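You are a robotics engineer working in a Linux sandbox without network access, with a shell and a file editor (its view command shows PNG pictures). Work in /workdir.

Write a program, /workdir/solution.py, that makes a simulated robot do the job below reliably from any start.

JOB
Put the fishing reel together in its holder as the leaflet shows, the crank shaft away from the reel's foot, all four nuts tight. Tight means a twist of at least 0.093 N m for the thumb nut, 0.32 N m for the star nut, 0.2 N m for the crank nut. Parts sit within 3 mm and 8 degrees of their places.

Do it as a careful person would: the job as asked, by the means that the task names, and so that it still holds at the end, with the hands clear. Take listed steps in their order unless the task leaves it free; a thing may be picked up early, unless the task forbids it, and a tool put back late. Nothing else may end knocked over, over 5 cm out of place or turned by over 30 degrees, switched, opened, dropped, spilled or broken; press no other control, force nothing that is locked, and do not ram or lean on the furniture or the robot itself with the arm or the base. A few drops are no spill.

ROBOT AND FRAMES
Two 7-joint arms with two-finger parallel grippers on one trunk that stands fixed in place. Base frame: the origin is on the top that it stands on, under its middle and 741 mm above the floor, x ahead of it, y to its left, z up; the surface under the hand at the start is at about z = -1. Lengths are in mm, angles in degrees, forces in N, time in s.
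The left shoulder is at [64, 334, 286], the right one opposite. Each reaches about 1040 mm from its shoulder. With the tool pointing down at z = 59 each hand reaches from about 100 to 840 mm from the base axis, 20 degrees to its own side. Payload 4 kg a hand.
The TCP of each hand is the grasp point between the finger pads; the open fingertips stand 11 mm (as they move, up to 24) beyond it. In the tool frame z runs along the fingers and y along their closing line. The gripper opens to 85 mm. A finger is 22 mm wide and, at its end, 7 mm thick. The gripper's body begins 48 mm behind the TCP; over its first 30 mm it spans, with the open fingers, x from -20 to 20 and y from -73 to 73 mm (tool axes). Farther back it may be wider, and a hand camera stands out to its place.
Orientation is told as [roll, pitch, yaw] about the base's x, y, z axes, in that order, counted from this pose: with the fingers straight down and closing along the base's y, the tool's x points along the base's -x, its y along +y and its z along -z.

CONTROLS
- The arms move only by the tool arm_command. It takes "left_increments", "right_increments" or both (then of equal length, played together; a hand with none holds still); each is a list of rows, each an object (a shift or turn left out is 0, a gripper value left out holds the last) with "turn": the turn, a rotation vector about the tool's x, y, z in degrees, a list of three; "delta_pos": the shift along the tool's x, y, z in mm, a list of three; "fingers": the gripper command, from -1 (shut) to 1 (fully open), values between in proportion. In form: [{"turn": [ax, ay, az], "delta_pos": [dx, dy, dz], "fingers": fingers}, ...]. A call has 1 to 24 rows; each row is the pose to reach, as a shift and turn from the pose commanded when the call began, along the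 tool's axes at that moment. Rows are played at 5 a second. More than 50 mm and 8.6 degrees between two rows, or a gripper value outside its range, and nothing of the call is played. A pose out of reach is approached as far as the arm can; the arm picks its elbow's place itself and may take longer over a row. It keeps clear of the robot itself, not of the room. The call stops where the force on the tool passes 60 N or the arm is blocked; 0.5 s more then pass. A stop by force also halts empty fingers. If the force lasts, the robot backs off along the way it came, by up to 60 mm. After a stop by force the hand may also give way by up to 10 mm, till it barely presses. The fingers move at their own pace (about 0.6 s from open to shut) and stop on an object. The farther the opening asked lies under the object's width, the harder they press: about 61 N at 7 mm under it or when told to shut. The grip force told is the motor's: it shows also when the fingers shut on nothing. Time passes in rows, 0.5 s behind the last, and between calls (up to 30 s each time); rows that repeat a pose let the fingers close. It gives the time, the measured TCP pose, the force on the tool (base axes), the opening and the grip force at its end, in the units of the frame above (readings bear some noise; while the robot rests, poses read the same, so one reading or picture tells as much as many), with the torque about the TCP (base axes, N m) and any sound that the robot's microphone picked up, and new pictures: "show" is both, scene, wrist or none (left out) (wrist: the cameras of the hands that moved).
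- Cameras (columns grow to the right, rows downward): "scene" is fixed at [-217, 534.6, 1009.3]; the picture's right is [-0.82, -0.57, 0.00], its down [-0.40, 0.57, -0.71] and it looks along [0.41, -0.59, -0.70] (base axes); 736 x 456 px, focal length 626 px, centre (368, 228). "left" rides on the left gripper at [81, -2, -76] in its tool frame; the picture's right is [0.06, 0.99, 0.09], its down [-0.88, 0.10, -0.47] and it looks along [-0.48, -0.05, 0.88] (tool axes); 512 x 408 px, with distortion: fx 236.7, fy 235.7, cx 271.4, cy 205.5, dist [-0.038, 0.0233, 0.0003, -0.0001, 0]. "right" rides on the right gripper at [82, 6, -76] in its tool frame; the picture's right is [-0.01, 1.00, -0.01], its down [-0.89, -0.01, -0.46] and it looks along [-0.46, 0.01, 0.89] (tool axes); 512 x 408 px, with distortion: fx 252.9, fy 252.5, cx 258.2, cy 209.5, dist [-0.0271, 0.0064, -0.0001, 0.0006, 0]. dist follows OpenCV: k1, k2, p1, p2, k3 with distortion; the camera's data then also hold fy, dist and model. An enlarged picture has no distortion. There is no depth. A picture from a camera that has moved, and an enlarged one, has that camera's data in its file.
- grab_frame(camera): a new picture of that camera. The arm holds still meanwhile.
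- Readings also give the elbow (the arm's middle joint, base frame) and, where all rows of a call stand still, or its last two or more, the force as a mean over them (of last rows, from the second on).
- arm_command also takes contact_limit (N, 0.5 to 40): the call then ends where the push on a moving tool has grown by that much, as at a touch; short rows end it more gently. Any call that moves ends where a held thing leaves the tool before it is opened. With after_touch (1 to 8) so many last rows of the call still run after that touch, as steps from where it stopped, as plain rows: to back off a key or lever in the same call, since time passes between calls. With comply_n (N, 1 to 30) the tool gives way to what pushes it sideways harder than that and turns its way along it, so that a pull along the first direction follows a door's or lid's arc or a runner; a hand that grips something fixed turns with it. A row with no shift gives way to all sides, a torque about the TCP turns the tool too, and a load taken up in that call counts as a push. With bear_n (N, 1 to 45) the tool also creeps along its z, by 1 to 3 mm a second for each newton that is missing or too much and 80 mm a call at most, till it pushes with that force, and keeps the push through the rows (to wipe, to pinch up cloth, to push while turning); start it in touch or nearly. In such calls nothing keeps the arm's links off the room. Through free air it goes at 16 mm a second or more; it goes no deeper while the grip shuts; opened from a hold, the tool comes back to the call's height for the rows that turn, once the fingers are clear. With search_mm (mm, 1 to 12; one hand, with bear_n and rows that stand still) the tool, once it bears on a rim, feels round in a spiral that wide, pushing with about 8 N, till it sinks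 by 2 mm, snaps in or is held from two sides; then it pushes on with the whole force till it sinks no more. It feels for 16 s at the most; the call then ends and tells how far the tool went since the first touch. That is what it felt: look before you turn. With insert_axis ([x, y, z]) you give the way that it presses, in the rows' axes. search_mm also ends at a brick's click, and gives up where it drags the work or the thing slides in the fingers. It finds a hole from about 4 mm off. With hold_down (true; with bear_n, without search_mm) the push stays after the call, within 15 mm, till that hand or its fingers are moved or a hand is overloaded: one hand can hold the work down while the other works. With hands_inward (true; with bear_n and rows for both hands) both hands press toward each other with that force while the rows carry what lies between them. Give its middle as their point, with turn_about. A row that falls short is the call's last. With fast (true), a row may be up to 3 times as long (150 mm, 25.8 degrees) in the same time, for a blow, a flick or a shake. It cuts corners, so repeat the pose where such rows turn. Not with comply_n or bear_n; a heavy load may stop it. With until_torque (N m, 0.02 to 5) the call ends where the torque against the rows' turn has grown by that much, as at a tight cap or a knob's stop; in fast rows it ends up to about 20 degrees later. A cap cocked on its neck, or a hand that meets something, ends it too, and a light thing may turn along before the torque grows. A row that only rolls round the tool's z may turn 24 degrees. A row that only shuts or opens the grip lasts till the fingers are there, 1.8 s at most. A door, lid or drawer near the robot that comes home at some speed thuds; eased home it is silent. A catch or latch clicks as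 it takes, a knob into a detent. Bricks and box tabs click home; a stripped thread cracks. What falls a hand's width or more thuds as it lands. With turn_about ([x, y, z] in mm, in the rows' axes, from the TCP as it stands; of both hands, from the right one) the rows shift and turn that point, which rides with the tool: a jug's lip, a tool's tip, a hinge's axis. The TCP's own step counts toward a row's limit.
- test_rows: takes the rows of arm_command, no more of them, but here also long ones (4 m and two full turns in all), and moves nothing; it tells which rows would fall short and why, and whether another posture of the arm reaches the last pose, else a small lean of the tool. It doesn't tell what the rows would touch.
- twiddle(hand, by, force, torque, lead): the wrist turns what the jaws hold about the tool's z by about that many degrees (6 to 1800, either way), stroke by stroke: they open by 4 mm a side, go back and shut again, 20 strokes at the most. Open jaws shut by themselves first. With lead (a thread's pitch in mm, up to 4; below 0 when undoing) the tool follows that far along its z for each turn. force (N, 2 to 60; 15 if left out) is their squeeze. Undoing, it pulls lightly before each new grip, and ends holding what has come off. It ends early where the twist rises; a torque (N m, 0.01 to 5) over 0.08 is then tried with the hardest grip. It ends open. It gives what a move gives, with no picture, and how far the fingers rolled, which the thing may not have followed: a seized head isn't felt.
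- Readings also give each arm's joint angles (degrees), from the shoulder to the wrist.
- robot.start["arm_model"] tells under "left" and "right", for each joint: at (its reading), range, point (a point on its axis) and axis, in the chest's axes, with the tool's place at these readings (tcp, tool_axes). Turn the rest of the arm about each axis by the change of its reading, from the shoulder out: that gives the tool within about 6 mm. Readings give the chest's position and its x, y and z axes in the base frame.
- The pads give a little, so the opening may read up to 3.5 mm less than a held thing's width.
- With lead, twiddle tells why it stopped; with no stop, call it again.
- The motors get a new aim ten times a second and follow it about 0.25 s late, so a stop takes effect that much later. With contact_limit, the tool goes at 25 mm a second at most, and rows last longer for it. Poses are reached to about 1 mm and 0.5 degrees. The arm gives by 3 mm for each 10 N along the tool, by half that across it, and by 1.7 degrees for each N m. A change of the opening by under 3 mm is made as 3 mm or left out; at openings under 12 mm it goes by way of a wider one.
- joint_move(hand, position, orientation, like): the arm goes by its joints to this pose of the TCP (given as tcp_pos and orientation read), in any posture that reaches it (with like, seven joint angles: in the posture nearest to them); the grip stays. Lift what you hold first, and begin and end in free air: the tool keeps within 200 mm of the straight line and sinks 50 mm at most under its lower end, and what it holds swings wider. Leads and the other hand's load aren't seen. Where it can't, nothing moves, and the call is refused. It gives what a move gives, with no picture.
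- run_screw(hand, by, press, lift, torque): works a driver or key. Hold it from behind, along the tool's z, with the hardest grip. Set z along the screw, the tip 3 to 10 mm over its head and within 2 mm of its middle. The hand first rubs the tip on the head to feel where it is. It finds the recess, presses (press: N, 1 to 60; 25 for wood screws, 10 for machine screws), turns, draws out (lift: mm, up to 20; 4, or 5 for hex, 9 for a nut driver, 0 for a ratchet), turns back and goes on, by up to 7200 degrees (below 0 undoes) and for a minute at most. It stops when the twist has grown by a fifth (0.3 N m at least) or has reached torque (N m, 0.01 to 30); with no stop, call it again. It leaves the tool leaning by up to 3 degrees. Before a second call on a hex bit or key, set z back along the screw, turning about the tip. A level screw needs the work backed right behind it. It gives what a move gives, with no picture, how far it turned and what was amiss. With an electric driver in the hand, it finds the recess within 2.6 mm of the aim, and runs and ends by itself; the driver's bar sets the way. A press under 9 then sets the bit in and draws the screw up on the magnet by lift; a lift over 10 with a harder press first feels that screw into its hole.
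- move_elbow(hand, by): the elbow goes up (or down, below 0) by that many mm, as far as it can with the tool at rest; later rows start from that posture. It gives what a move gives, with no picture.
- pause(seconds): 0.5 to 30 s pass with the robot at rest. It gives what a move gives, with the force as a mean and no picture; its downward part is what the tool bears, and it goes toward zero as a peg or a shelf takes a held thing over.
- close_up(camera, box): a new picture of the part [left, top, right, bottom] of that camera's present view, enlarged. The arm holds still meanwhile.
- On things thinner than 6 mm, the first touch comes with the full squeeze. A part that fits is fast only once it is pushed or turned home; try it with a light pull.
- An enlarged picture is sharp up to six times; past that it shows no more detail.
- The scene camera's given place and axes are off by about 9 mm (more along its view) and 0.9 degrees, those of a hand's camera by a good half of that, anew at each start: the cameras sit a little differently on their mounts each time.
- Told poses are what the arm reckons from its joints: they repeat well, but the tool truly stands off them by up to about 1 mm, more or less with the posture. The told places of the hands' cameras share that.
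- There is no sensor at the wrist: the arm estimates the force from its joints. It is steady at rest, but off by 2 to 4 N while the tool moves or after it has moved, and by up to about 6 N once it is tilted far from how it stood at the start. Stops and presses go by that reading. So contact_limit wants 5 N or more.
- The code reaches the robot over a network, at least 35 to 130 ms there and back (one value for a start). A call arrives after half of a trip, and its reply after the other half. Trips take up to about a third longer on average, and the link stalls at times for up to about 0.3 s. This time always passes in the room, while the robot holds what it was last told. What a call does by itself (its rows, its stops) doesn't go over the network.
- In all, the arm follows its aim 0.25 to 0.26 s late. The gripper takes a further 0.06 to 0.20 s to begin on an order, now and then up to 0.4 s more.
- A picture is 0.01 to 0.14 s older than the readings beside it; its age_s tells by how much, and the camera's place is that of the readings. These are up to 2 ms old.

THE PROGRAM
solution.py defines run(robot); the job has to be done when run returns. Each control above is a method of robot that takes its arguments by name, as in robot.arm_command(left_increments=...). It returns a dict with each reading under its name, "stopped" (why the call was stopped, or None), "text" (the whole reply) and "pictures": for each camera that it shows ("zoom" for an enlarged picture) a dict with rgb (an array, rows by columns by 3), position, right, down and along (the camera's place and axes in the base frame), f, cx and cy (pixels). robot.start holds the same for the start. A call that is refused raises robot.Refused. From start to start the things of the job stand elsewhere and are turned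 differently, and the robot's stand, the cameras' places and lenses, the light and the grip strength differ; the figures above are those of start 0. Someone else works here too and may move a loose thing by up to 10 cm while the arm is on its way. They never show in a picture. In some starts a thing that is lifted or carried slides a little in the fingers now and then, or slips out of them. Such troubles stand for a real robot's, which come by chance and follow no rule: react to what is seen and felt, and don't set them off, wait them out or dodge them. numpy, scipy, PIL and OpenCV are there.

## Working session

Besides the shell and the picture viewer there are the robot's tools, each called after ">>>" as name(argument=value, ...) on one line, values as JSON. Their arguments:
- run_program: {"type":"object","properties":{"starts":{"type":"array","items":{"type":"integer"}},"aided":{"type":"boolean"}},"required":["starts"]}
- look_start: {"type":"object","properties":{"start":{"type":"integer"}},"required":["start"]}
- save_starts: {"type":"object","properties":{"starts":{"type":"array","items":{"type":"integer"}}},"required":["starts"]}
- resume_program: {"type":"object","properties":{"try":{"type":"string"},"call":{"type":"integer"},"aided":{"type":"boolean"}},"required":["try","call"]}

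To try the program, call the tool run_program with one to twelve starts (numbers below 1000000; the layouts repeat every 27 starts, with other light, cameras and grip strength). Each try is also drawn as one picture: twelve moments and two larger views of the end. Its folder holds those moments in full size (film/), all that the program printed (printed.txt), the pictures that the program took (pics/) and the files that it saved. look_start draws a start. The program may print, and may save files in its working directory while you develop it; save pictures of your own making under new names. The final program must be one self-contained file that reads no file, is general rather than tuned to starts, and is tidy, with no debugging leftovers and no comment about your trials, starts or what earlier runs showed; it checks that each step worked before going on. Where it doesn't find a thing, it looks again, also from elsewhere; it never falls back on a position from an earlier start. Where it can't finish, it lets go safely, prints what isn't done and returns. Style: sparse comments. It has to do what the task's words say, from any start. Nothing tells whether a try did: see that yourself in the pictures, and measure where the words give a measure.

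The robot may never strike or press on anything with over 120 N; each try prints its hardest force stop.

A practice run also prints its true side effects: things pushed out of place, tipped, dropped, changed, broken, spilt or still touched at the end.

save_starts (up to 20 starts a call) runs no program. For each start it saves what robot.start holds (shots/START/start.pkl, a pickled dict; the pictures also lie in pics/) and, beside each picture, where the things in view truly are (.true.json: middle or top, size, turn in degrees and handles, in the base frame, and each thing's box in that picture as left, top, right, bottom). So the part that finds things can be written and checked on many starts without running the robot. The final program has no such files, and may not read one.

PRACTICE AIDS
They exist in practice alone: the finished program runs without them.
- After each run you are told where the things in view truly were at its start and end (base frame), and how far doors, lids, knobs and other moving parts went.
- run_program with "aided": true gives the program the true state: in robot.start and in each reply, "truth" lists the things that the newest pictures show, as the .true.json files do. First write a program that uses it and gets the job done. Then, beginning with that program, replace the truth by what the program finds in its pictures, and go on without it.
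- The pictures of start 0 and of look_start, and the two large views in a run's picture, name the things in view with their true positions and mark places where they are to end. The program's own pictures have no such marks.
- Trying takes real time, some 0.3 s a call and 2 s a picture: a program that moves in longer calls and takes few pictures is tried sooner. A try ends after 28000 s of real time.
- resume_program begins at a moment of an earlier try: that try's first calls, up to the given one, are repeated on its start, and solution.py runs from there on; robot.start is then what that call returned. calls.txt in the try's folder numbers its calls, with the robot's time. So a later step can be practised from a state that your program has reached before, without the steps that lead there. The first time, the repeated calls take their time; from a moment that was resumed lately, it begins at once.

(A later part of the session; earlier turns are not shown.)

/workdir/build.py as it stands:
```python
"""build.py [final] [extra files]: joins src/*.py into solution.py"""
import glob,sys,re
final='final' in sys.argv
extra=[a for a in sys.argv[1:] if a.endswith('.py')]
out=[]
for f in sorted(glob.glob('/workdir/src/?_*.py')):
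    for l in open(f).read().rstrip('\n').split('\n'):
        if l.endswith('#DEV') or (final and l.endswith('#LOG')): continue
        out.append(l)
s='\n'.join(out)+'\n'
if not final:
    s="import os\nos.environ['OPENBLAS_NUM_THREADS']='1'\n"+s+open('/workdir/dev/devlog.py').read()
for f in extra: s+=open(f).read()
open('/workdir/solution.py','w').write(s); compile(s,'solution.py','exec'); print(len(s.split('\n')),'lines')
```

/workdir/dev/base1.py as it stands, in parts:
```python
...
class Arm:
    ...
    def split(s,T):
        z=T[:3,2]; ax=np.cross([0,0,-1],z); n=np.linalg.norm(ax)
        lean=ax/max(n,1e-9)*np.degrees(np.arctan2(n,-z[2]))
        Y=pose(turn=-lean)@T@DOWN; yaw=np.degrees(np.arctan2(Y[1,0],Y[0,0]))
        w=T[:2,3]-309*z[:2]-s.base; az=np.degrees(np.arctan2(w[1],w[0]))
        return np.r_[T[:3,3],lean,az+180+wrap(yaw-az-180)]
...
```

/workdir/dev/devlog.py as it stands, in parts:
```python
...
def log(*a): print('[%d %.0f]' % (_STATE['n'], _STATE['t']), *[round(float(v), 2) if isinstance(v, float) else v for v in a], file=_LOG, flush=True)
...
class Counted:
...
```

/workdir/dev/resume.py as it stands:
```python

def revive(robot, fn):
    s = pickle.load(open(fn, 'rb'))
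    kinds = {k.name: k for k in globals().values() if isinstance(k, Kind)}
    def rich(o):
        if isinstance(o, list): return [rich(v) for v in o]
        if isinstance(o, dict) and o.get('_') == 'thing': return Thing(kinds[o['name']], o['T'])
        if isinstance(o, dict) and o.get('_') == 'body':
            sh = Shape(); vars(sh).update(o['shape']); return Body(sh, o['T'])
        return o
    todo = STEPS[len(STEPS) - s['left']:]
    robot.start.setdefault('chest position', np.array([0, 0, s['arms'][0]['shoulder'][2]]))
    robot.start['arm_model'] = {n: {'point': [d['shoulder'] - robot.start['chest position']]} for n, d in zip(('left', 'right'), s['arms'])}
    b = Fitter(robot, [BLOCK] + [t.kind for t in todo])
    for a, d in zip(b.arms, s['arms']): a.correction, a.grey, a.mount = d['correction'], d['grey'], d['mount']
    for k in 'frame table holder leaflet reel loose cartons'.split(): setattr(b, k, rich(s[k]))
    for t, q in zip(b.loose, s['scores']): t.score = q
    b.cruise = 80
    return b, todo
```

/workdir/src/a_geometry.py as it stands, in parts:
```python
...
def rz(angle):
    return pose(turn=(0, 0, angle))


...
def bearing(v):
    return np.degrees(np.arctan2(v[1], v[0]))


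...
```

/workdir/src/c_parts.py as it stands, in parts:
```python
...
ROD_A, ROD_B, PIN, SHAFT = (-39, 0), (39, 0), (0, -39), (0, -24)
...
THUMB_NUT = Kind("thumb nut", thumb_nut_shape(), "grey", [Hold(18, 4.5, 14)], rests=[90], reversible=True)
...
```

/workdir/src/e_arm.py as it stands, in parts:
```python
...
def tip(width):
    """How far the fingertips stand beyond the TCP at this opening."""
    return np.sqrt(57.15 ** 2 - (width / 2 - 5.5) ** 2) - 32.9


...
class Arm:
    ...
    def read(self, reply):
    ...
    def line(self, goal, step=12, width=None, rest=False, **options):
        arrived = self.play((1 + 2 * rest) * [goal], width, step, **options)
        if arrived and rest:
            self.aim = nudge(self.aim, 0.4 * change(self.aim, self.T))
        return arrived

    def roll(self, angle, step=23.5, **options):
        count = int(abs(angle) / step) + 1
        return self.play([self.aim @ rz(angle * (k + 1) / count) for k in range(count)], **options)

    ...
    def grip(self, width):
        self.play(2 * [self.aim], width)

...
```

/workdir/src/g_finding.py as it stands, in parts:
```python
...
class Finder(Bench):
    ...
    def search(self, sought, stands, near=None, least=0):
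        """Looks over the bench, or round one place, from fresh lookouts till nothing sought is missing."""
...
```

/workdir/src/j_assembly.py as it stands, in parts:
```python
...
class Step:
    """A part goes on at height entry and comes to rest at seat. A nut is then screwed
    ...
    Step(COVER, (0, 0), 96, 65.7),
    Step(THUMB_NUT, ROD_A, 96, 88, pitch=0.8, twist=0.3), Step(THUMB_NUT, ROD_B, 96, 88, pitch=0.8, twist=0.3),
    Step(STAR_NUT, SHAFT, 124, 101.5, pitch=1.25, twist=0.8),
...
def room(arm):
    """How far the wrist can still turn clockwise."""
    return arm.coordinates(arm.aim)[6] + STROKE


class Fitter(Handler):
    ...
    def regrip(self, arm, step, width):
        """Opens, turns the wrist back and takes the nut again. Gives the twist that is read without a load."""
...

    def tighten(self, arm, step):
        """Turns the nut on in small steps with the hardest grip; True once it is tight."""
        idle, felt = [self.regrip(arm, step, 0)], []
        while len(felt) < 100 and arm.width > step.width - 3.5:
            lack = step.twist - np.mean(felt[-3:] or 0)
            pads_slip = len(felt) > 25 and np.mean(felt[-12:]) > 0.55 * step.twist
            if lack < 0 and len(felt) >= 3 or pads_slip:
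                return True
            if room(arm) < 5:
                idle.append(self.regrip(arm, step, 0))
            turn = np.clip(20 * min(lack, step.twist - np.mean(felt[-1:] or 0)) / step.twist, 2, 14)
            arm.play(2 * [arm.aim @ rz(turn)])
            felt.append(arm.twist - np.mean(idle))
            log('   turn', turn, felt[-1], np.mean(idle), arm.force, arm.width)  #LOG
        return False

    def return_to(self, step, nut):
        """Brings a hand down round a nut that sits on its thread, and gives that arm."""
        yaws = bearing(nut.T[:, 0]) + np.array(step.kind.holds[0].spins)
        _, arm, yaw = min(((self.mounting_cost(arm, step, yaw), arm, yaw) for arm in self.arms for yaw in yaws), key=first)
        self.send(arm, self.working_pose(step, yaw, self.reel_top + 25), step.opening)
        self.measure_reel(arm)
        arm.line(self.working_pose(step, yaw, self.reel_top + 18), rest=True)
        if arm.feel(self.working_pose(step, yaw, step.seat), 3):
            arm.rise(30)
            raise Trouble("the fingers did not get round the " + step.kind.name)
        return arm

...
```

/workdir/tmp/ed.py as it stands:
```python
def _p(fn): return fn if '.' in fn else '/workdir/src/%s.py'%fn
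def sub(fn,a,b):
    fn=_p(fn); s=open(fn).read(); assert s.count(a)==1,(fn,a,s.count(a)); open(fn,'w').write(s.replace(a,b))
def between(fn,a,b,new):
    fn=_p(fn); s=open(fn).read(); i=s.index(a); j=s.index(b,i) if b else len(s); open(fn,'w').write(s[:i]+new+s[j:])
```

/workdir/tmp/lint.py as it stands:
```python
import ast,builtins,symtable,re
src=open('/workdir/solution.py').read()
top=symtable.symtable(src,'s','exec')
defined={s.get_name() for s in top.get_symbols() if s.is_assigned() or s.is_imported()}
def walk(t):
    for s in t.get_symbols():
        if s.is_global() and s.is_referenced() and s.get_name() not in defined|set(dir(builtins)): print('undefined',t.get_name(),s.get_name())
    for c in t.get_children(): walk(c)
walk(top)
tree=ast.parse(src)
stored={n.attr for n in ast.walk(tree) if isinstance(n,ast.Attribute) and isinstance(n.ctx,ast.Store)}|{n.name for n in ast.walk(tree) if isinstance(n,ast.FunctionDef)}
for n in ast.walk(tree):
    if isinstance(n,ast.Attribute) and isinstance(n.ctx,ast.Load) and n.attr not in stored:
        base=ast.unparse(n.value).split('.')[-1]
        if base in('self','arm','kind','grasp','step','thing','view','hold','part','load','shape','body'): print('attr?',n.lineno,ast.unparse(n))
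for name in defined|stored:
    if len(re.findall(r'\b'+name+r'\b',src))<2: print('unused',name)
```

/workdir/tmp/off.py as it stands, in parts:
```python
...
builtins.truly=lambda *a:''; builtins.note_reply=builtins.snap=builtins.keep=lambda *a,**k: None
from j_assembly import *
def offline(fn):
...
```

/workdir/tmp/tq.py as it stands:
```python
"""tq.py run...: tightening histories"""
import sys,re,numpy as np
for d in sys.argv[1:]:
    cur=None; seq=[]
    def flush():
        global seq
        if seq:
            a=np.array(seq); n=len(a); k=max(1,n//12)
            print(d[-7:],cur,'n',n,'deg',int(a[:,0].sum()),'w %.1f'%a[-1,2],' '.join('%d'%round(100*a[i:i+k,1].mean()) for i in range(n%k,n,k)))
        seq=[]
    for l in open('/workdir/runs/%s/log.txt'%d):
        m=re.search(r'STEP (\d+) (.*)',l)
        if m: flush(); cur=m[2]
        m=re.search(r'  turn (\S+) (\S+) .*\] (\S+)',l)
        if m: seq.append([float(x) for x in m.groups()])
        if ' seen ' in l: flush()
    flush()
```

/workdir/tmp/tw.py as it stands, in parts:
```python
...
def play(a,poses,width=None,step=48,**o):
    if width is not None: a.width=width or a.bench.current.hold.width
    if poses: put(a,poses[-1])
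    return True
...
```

```bash
cd /workdir; cat > dev/x5.py <<'E'

def run(robot):
    robot = Counted(robot)
    b, todo = revive(robot, '/workdir/runs/027_start47/state_1457.pkl')
    arm, step = b.arms[0], todo[0]; arm.sag = .9
    def yaws():
        robot.grab_frame(camera=arm.name)
        return [(t['name'][:7], t['yaw']) for t in _STATE['truth'] if t['name'] in ('crank nut', 'double crank', 'star nut', 'gear cover')]
    def rest():
        r = robot.pause(seconds=1); return r['left_torque'][2], r['left_finger_force']
    b.regrip(arm, step, 0)
    log('gripped', rest(), yaws(), (inv(b.frame) @ arm.T)[:3, 3], tip(arm.width))
    arm.roll(110)
    for k in range(20):
        arm.play(2 * [arm.aim @ rz(6)]); log('step', bearing(arm.T[:, 0]), arm.twist, rest(), arm.width, yaws())
    for pace in (4, 12, 23.5):
        log('idle', b.regrip(arm, step, 0), yaws())
        for k in range(4):
            ok = arm.roll(50, pace, until_torque=.4); log('roll', pace, ok, bearing(arm.T[:, 0]), arm.twist, rest(), arm.width, yaws())
    log('idle', b.regrip(arm, step, 0), yaws())
    r = robot.twiddle(hand='left', by=90, torque=.5); log(r['text'][:400].split('t:')[0], r['stopped']); arm.read(r); arm.aim = arm.T; log(yaws())
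E
python3 build.py dev/resume.py dev/x5.py
```

```text
2266 lines
```

>>> resume_program(try="027_start47", call=1527, aided=true)

```text
start 47: the program ran to its end; ended at 2306 s after 127 calls; force stops 0; side effects: none; picture: runs/028_start47/film.png
truly, at the start (base frame, mm): spacer pillar middle [373.0, 301.0, 15.0], turned 143.0 degrees; spacer pillar middle [374.0, -18.0, 15.0], turned 103.0 degrees; spacer pillar middle [441.0, 173.0, 15.0], turned -96.0 degrees; line spool middle [657.0, 92.0, 30.0], turned -1.0 degrees; bridge plate middle [332.0, 395.0, 27.0], turned 48.0 degrees; small gear middle [485.0, 165.0, 1.0], turned -151.0 degrees; large gear middle [266.0, 190.0, -1.0], turned 50.0 degrees; drag collar middle [74.0, 154.0, 4.0], turned -109.0 degrees; gear cover middle [190.0, 44.0, 8.0], turned -143.0 degrees; double crank middle [265.0, -88.0, 10.0], turned 165.0 degrees; thumb nut middle [407.0, -86.0, 2.0], turned 83.0 degrees; thumb nut middle [523.0, 71.0, 2.0], turned 162.0 degrees; star nut middle [526.0, 15.0, 1.0], turned -77.0 degrees; crank nut middle [317.0, -143.0, 3.0], turned -117.0 degrees; leaflet middle [563.0, -182.0, 127.0], turned -138.0 degrees; reel frame middle [379.0, 100.0, 59.0], turned -139.0 degrees
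truly, at the end (base frame, mm): spacer pillar middle [347.0, 81.0, 51.0], turned 126.0 degrees; spacer pillar middle [353.0, 135.0, 51.0], turned -42.0 degrees; line spool middle [377.0, 105.0, 54.0], turned 53.0 degrees; bridge plate middle [377.0, 105.0, 103.0], turned -141.0 degrees; drag collar middle [362.0, 124.0, 95.0], turned -26.0 degrees; gear cover middle [377.0, 105.0, 90.0], turned -142.0 degrees; double crank middle [361.0, 123.0, 132.0], turned -144.0 degrees; thumb nut middle [407.0, 130.0, 102.0], turned 180.0 degrees; thumb nut middle [347.0, 81.0, 101.0], turned 118.0 degrees; star nut middle [361.0, 124.0, 110.0], turned 24.0 degrees; crank nut middle [361.0, 124.0, 133.0], turned -59.0 degrees; reel frame middle [380.0, 101.0, 59.0], turned -141.0 degrees; spool block middle [607.0, 180.0, 8.0], turned -152.0 degrees; leaflet middle [563.0, -182.0, 127.0], turned -138.0 degrees; fishing line carton middle [246.0, -459.0, 75.0], turned -142.0 degrees
```

```bash
cd /workdir; sed "s/('crank n', /N/; s/('double ', /C/; s/('star nu', /S/; s/('gear co', /G/; s/\.0)//g" runs/028_start47/log.txt | grep -v TRUE | cut -c1-200
```

```text
[8 2168] gripped (-0.06, 42.9) [G-141, C-141, S25, N141] [  0.58 -24.23 142.44] 24.1
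[12 2173] step -50.5 0.05 (0.04, 43.1) 19.2 [G-141, C-141, S25, N25]
[15 2175] step -56.7 -0.04 (-0.04, 43.1) 19.2 [G-141, C-141, S25, N19]
[18 2178] step -62.8 -0.03 (-0.04, 42.8) 19.2 [G-141, C-141, S25, N13]
[21 2180] step -68.6 -0.07 (-0.07, 42.5) 19.2 [G-141, C-141, S25, N7]
[24 2183] step -74.7 -0.01 (-0.01, 42.2) 19.2 [G-141, C-141, S25, N1]
[27 2186] step -80.6 0.04 (0.04, 42.9) 19.2 [G-141, C-141, S25, N-5]
[30 2188] step -86.8 -0.02 (-0.03, 42.7) 19.2 [G-141, C-141, S25, N-11]
[33 2191] step -92.4 -0.02 (-0.02, 42.4) 19.2 [G-141, C-141, S25, N-17]
[36 2193] step -98.7 0.05 (0.04, 43 19.2 [G-141, C-141, S25, N-23]
[39 2196] step -104.6 0.06 (0.04, 42.8) 19.2 [G-141, C-141, S25, N-29]
[42 2199] step -110.4 -0.01 (-0.05, 43.1) 19.2 [G-141, C-141, S25, N-35]
[45 2201] step -116.3 0.21 (0.14, 43.5) 19.2 [G-141, C-141, S25, N-41]
[48 2204] step -122.3 0.19 (0.11, 43 19.2 [G-141, C-141, S25, N-46]
[51 2206] step -128.0 0.25 (0.15, 41.8) 19.5 [G-141, C-141, S25, N-50]
[54 2209] step -134.0 0.37 (0.22, 42.6) 19.5 [G-141, C-142, S25, N-54]
[57 2212] step -140.1 0.31 (0.22, 42.8) 20.0 [G-141, C-142, S25, N-55]
[60 2214] step -146.3 0.15 (0.08, 43 20.0 [G-141, C-142, S25, N-55]
[63 2217] step -152.3 0.12 (0.08, 42.5) 19.5 [G-141, C-142, S25, N-55]
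[66 2219] step -158.1 0.26 (0.23, 43 19.5 [G-141, C-142, S25, N-55]
[69 2222] step -164.0 0.2 (0.13, 42.9) 19.5 [G-141, C-142, S25, N-56]
[74 2231] idle 0.0 [G-141, C-142, S25, N-56]
[75 2234]     > stopped in row 9 (left hand): the torque grew by the amount asked; the commanded pose is now the measured one
[77 2234] roll 4 False 43.1 -0.06 (0.01, 42.4) 19.5 [G-141, C-143, S25, N-56]
[80 2241] roll 4 True -6.4 0.06 (0.04, 43 19.5 [G-141, C-143, S24, N-57]
[81 2247]     > stopped in row 12 (left hand): the torque grew by the amount asked; the commanded pose is now the measured one
[83 2247] roll 4 False -49.0 -0.05 (0.0, 42.9) 19.5 [G-142, C-144, S24, N-58]
[86 2253] roll 4 True -98.4 0.11 (0.07, 42.7) 19.5 [G-142, C-144, S24, N-58]
[91 2261] idle 0.03 [G-142, C-144, S24, N-58]
[92 2262]     > stopped in row 3 (left hand): the torque grew by the amount asked; the commanded pose is now the measured one
[94 2262] roll 12 False 72.4 -0.12 (-0.07, 42.8) 19.5 [G-140, C-143, S25, N-57]
[95 2266]     > stopped in row 5 (left hand): the torque grew by the amount asked; the commanded pose is now the measured one
[97 2266] roll 12 False 40.1 -0.34 (-0.27, 43 19.5 [G-140, C-142, S26, N-56]
[98 2269]     > stopped in row 2 (left hand): the torque grew by the amount asked; the commanded pose is now the measured one
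[100 2269] roll 12 False 35.2 -0.23 (-0.12, 42.8) 20.0 [G-140, C-142, S26, N-56]
[101 2272]     > stopped in row 3 (left hand): the torque grew by the amount asked; the commanded pose is now the measured one
[103 2272] roll 12 False 12.9 -0.18 (-0.11, 42.6) 19.5 [G-142, C-144, S24, N-58]
[108 2279] idle 0.01 [G-142, C-144, S24, N-58]
[111 2281] roll 23.5 True 23.0 -0.07 (-0.08, 42.5) 19.5 [G-142, C-144, S24, N-58]
[112 2284]     > stopped in row 2 (left hand): the torque grew by the amount asked; the commanded pose is now the measured one
[114 2284] roll 23.5 False 11.1 -0.15 (-0.12, 42.9) 19.5 [G-141, C-143, S25, N-57]
[115 2287]     > stopped in row 3 (left hand): the torque grew by the amount asked; the commanded pose is now the measured one
[117 2287] roll 23.5 False -19.2 -0.18 (-0.12, 42.8) 19.5 [G-142, C-144, S24, N-58]
[118 2290]     > stopped in row 3 (left hand): the torque grew by the amount asked; the commanded pose is now the measured one
[120 2290] roll 23.5 False -49.1 -0.16 (-0.09, 42.6) 19.5 [G-142, C-144, S24, N-58]
[125 2298] idle -0.09 [G-142, C-144, S24, N-58]
[126 2298]  None
[126 2306]     > fingers rolled: 90.0 | strokes: 2
[127 2306] [G-142, C-144, S24, N-59]
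```

```bash
cd /workdir/tmp; cat > tq2.py <<'E'
import sys,re,numpy as np,glob
import matplotlib
E
python3 tq2.py 2>&1 | tail -1; cat > tq2.py <<'E'
import sys,re,numpy as np,glob,cv2
def seqs(pats):
    out=[]
    for d in sorted(sum((glob.glob('/workdir/runs/'+p) for p in pats),[])):
        cur=None; seq=[]
        for l in list(open(d+'/log.txt'))+[' seen ']:
            m=re.search(r'STEP (\d+) (.*)',l)
            if (m or ' seen ' in l) and seq: out.append((d.split('/')[-1],cur,np.array(seq))); seq=[]
            if m: cur=m[2]
            m=re.search(r'\[(\d+) \d+\]\s+turn (\S+) (\S+) (\S+) .*\] (\S+)',l)
            if m: seq.append([float(x) for x in m.groups()])
    return out
if __name__=='__main__':
    S=[s for s in seqs(sys.argv[2:]) if s[1]==sys.argv[1]]
    H=95; cols=2; im=np.full((H*((len(S)+1)//2),1500,3),255,'u1')
    for i,(d,k,a) in enumerate(S):
        x0,y0=750*(i%2),H*(i//2)+70; x=x0+20+np.cumsum(a[:,1])*.57*(1 if a[:,1].sum()>420 else 3)
        cv2.line(im,(x0,y0),(x0+740,y0),(190,190,190)); cv2.line(im,(x0,y0-20),(x0+740,y0-20),(230,230,230)); cv2.putText(im,d,(x0+2,y0-55),0,.4,(0,0,0))
        w0={'thumb nut':17,'crank nut':19,'star nut':41}[k]
        cv2.polylines(im,[np.c_[x,y0-100*a[:,2]].astype('i4')],False,(255,0,0)); cv2.polylines(im,[np.c_[x,y0-40*(a[:,4]-w0)].astype('i4')],False,(0,0,255))
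        for j in np.nonzero(np.diff(a[:,0])>1)[0]: cv2.line(im,(int(x[j]+2),y0-50),(int(x[j]+2),y0+15),(0,160,0))
    cv2.imwrite('a.png',im)
E
python3 tq2.py "thumb nut" "027*" 026_start42
```

```text
ModuleNotFoundError: No module named 'matplotlib'
```

View /workdir/tmp/a.png

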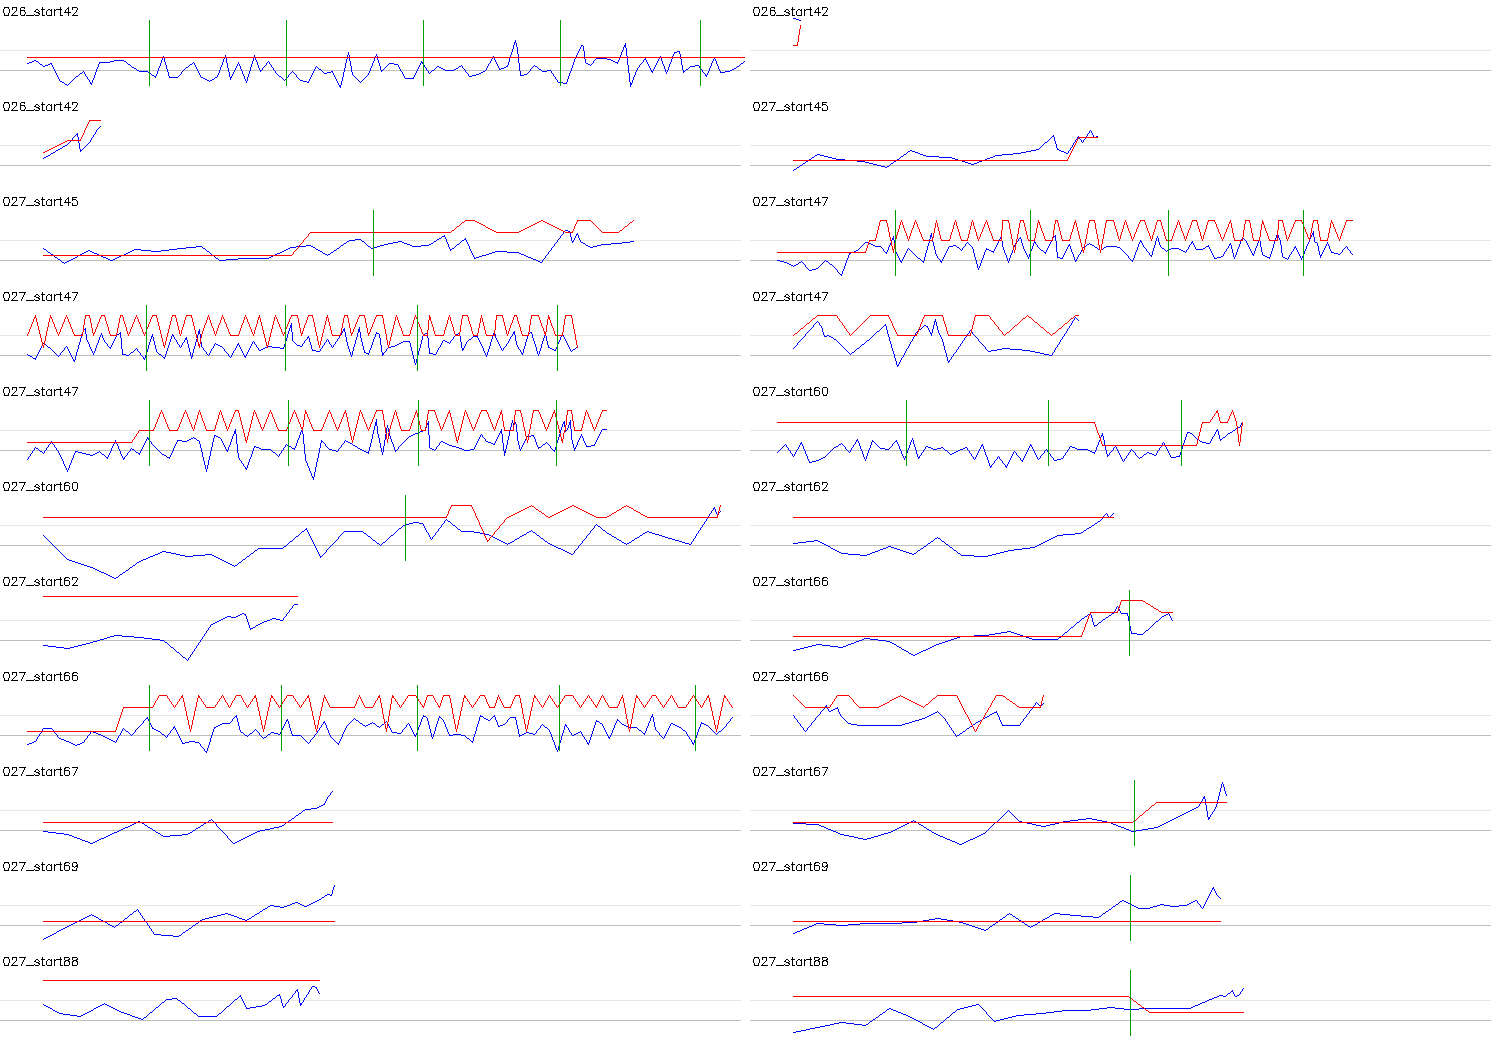

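```bash
cd /workdir/tmp; cat > t64.py <<'E'
import glob,re,sys,numpy as np
res={}
for d in sorted(glob.glob('/workdir/runs/%s_start*'%(sys.argv[1] if sys.argv[1:] else '02[367]'))):
    cur=None
    for l in open(d+'/log.txt'):
        m=re.search(r'STEP (\d+) (.*)',l)
        if m: cur=(int(m[1]),m[2])
        m=re.search(r'\]   down (\S+) sag (\S+)',l)
        if m and float(m[1])<4.5: res.setdefault(cur,[]).append((float(m[1]),float(m[2])))
for k in sorted(res):
    a=np.array(res[k]); print(k,len(a),'proud mean %.2f sd %.2f min %.2f max %.2f'%(a[:,0].mean(),a[:,0].std(),a[:,0].min(),a[:,0].max()),'raw %.2f sd %.2f'%(a.sum(1).mean(),a.sum(1).std()))
E
python3 t64.py; python3 - <<'E'
from tq2 import *
for d,k,a in seqs(['02[2367]_*']):
    ch=(abs(np.diff(a[:,4]))>.15)&(np.diff(a[:,0])==1)
    c=np.array([ch[max(0,i-9):i+1].sum() for i in range(len(ch))])
    if len(c) and c.max()>=2:
        i=np.argmax(c>=4) if c.max()>=4 else None
        print(d,k,'n',len(a),'max',c.max(),'at',i, '' if i is None else 'mean last6 %.2f, before %.2f after %.2f'%(a[max(0,i-4):i+2,2].mean(),a[:8,2].mean(),a[i:,2].mean()))
E
```

```text
(0, 'pillar') 22 proud mean 0.05 sd 0.49 min -1.16 max 0.99 raw 0.05 sd 0.49
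(1, 'pillar') 21 proud mean 0.04 sd 0.52 min -0.91 max 1.36 raw 0.04 sd 0.48
(2, 'pillar') 21 proud mean 0.27 sd 0.31 min -0.25 max 0.90 raw 0.28 sd 0.34
(3, 'spool') 21 proud mean 0.24 sd 0.23 min -0.25 max 0.60 raw 0.30 sd 0.22
(4, 'bridge plate') 21 proud mean 0.11 sd 0.32 min -0.49 max 0.68 raw 0.25 sd 0.37
(5, 'small gear') 20 proud mean -0.09 sd 0.26 min -0.76 max 0.22 raw 0.08 sd 0.35
(6, 'large gear') 20 proud mean 0.23 sd 0.21 min -0.19 max 0.50 raw 0.37 sd 0.31
(7, 'drag collar') 20 proud mean 0.20 sd 0.21 min -0.11 max 0.64 raw 0.42 sd 0.31
(8, 'gear cover') 17 proud mean 1.00 sd 0.82 min -0.03 max 2.34 raw 1.23 sd 0.87
(9, 'thumb nut') 17 proud mean 0.57 sd 0.56 min -0.61 max 1.78 raw 1.10 sd 0.50
(10, 'thumb nut') 17 proud mean 0.59 sd 0.62 min -0.38 max 2.14 raw 1.18 sd 0.53
(11, 'star nut') 17 proud mean 0.13 sd 0.60 min -0.91 max 1.45 raw 0.83 sd 0.83
(12, 'crank') 17 proud mean -0.14 sd 0.48 min -1.07 max 0.71 raw 0.64 sd 0.61
(13, 'crank nut') 22 proud mean 0.87 sd 0.93 min -0.64 max 2.21 raw 1.60 sd 1.12
022_start14 thumb nut n 38 max 7 at 25 mean last6 0.09, before -0.03 after 0.18
022_start14 thumb nut n 26 max 3 at None 
022_start14 crank nut n 26 max 4 at 20 mean last6 0.36, before 0.03 after 0.34
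022_start3 thumb nut n 26 max 2 at None 
022_start4 thumb nut n 17 max 2 at None 
023_start19 star nut n 18 max 2 at None 
023_start2 crank nut n 25 max 2 at None 
023_start23 thumb nut n 28 max 5 at 24 mean last6 0.10, before -0.04 after 0.14
023_start23 crank nut n 33 max 6 at 29 mean last6 0.29, before 0.05 after 0.26
026_start42 thumb nut n 7 max 2 at None 
026_start42 star nut n 34 max 2 at None 
027_start45 thumb nut n 37 max 5 at 27 mean last6 0.11, before 0.08 after 0.19
027_start45 crank nut n 100 max 8 at 16 mean last6 0.18, before 0.00 after 0.21
027_start45 crank nut n 100 max 9 at 4 mean last6 0.12, before 0.08 after 0.12
027_start45 crank nut n 27 max 7 at 4 mean last6 0.26, before 0.26 after 0.29
027_start47 thumb nut n 100 max 8 at 17 mean last6 0.11, before -0.04 after 0.12
027_start47 thumb nut n 100 max 9 at 3 mean last6 0.03, before 0.05 after 0.11
027_start47 thumb nut n 27 max 6 at 9 mean last6 0.12, before 0.18 after 0.17
027_start47 thumb nut n 93 max 9 at 19 mean last6 0.04, before -0.03 after 0.09
027_start47 crank nut n 100 max 9 at 17 mean last6 0.17, before -0.06 after 0.20
027_start47 crank nut n 100 max 8 at 3 mean last6 0.23, before 0.23 after 0.21
027_start47 crank nut n 26 max 7 at 6 mean last6 0.37, before 0.36 after 0.34
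027_start60 thumb nut n 64 max 7 at 59 mean last6 0.14, before -0.03 after 0.22
027_start60 thumb nut n 38 max 8 at 25 mean last6 0.13, before -0.13 after 0.13
027_start60 star nut n 17 max 2 at None 
027_start60 crank nut n 30 max 7 at 17 mean last6 0.26, before -0.13 after 0.28
027_start66 thumb nut n 26 max 2 at None 
027_start66 thumb nut n 100 max 9 at 19 mean last6 0.05, before -0.03 after 0.06
027_start66 thumb nut n 21 max 6 at 8 mean last6 0.15, before 0.18 after 0.17
027_start66 crank nut n 88 max 9 at 15 mean last6 0.04, before -0.06 after 0.19
```

```bash
cd /workdir/tmp; python3 - <<'E'
from ed import *
between('j_assembly','    def tighten(self, arm, step):','    def return_to','''    def tighten(self, arm, step):
        """Turns the nut on in small steps with the hardest grip. True once the twist is reached, or the nut
        stands so fast that the pads ride over its knurl, which works the jaws open and shut."""
        idle, felt, ripples = [self.regrip(arm, step, 0)], [], []
        while len(felt) < 100 and arm.width > step.width - 3.5:
            lack = step.twist - np.mean(felt[-3:] or 0)
            if lack < 0 and len(felt) >= 3 or sum(ripples[-14:]) > 4:
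                return True
            if room(arm) < 5:
                idle.append(self.regrip(arm, step, 0))
            turn, before = np.clip(20 * min(lack, step.twist - np.mean(felt[-1:] or 0)) / step.twist, 2, 14), arm.width
            arm.play(2 * [arm.aim @ rz(turn)])
            felt.append(arm.twist - np.mean(idle))
            ripples.append(abs(arm.width - before) > 0.15)
            log('   turn', turn, felt[-1], np.mean(idle), arm.force, arm.width)  #LOG
        return False

''')
sub('j_assembly','pitch=0.8, twist=0.3), Step(THUMB_NUT, ROD_B, 96, 88, pitch=0.8, twist=0.3),','pitch=0.8, twist=0.35), Step(THUMB_NUT, ROD_B, 96, 88, pitch=0.8, twist=0.35),')
E
cd ..; python3 build.py; python3 tmp/lint.py | grep -v "undefined top"; rm -rf old/src_029; cp -r src old/src_029
```

```text
2227 lines
unused __getattr__
```

>>> run_program(starts=[48,49,52,53,85,59,82,43], aided=true)

```text
start 48: the simulator could not run this start; take another

start 49: the simulator could not run this start; take another

start 52: the simulator could not run this start; take another

start 53: the simulator could not run this start; take another

start 85: the simulator could not run this start; take another

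start 59: the simulator could not run this start; take another

start 82: the simulator could not run this start; take another

start 43: the simulator could not run this start; take another
```

```bash
cd /workdir; ls -d runs/029* runs/03* 2>/dev/null; for d in runs/029*; do ls $d | head -5 | tr '\n' ' '; tail -1 $d/log.txt 2>/dev/null | cut -c1-150; done; free -m; ps aux --sort=-rss | head -5 | cut -c1-160; df -h /workdir /tmp | tail -2
```

```text
               total        used        free      shared  buff/cache   available
Mem:            3984         407        3508          13         348        3577
Swap:              0           0           0
USER       PID %CPU %MEM    VSZ   RSS TTY      STAT START   TIME COMMAND
root         1  0.4  0.3  67284 14896 ?        S<Ll 06:51   4:08 /process_api --firecracker-init --addr 0.0.0.0:2024 --max-ws-buffer-size 32768 --block-local-co
agent      451  0.0  0.1   6536  5552 ?        Ss   06:51   0:00 bash /dev/fd/3
agent     9512  0.0  0.1   7112  4240 ?        R    21:39   0:00 ps aux --sort=-rss
/dev/vda        252G  9.3G   72G  12% /
/dev/vda        252G  9.3G   72G  12% /ls: cannot access 'runs/029*': No such file or directory
```

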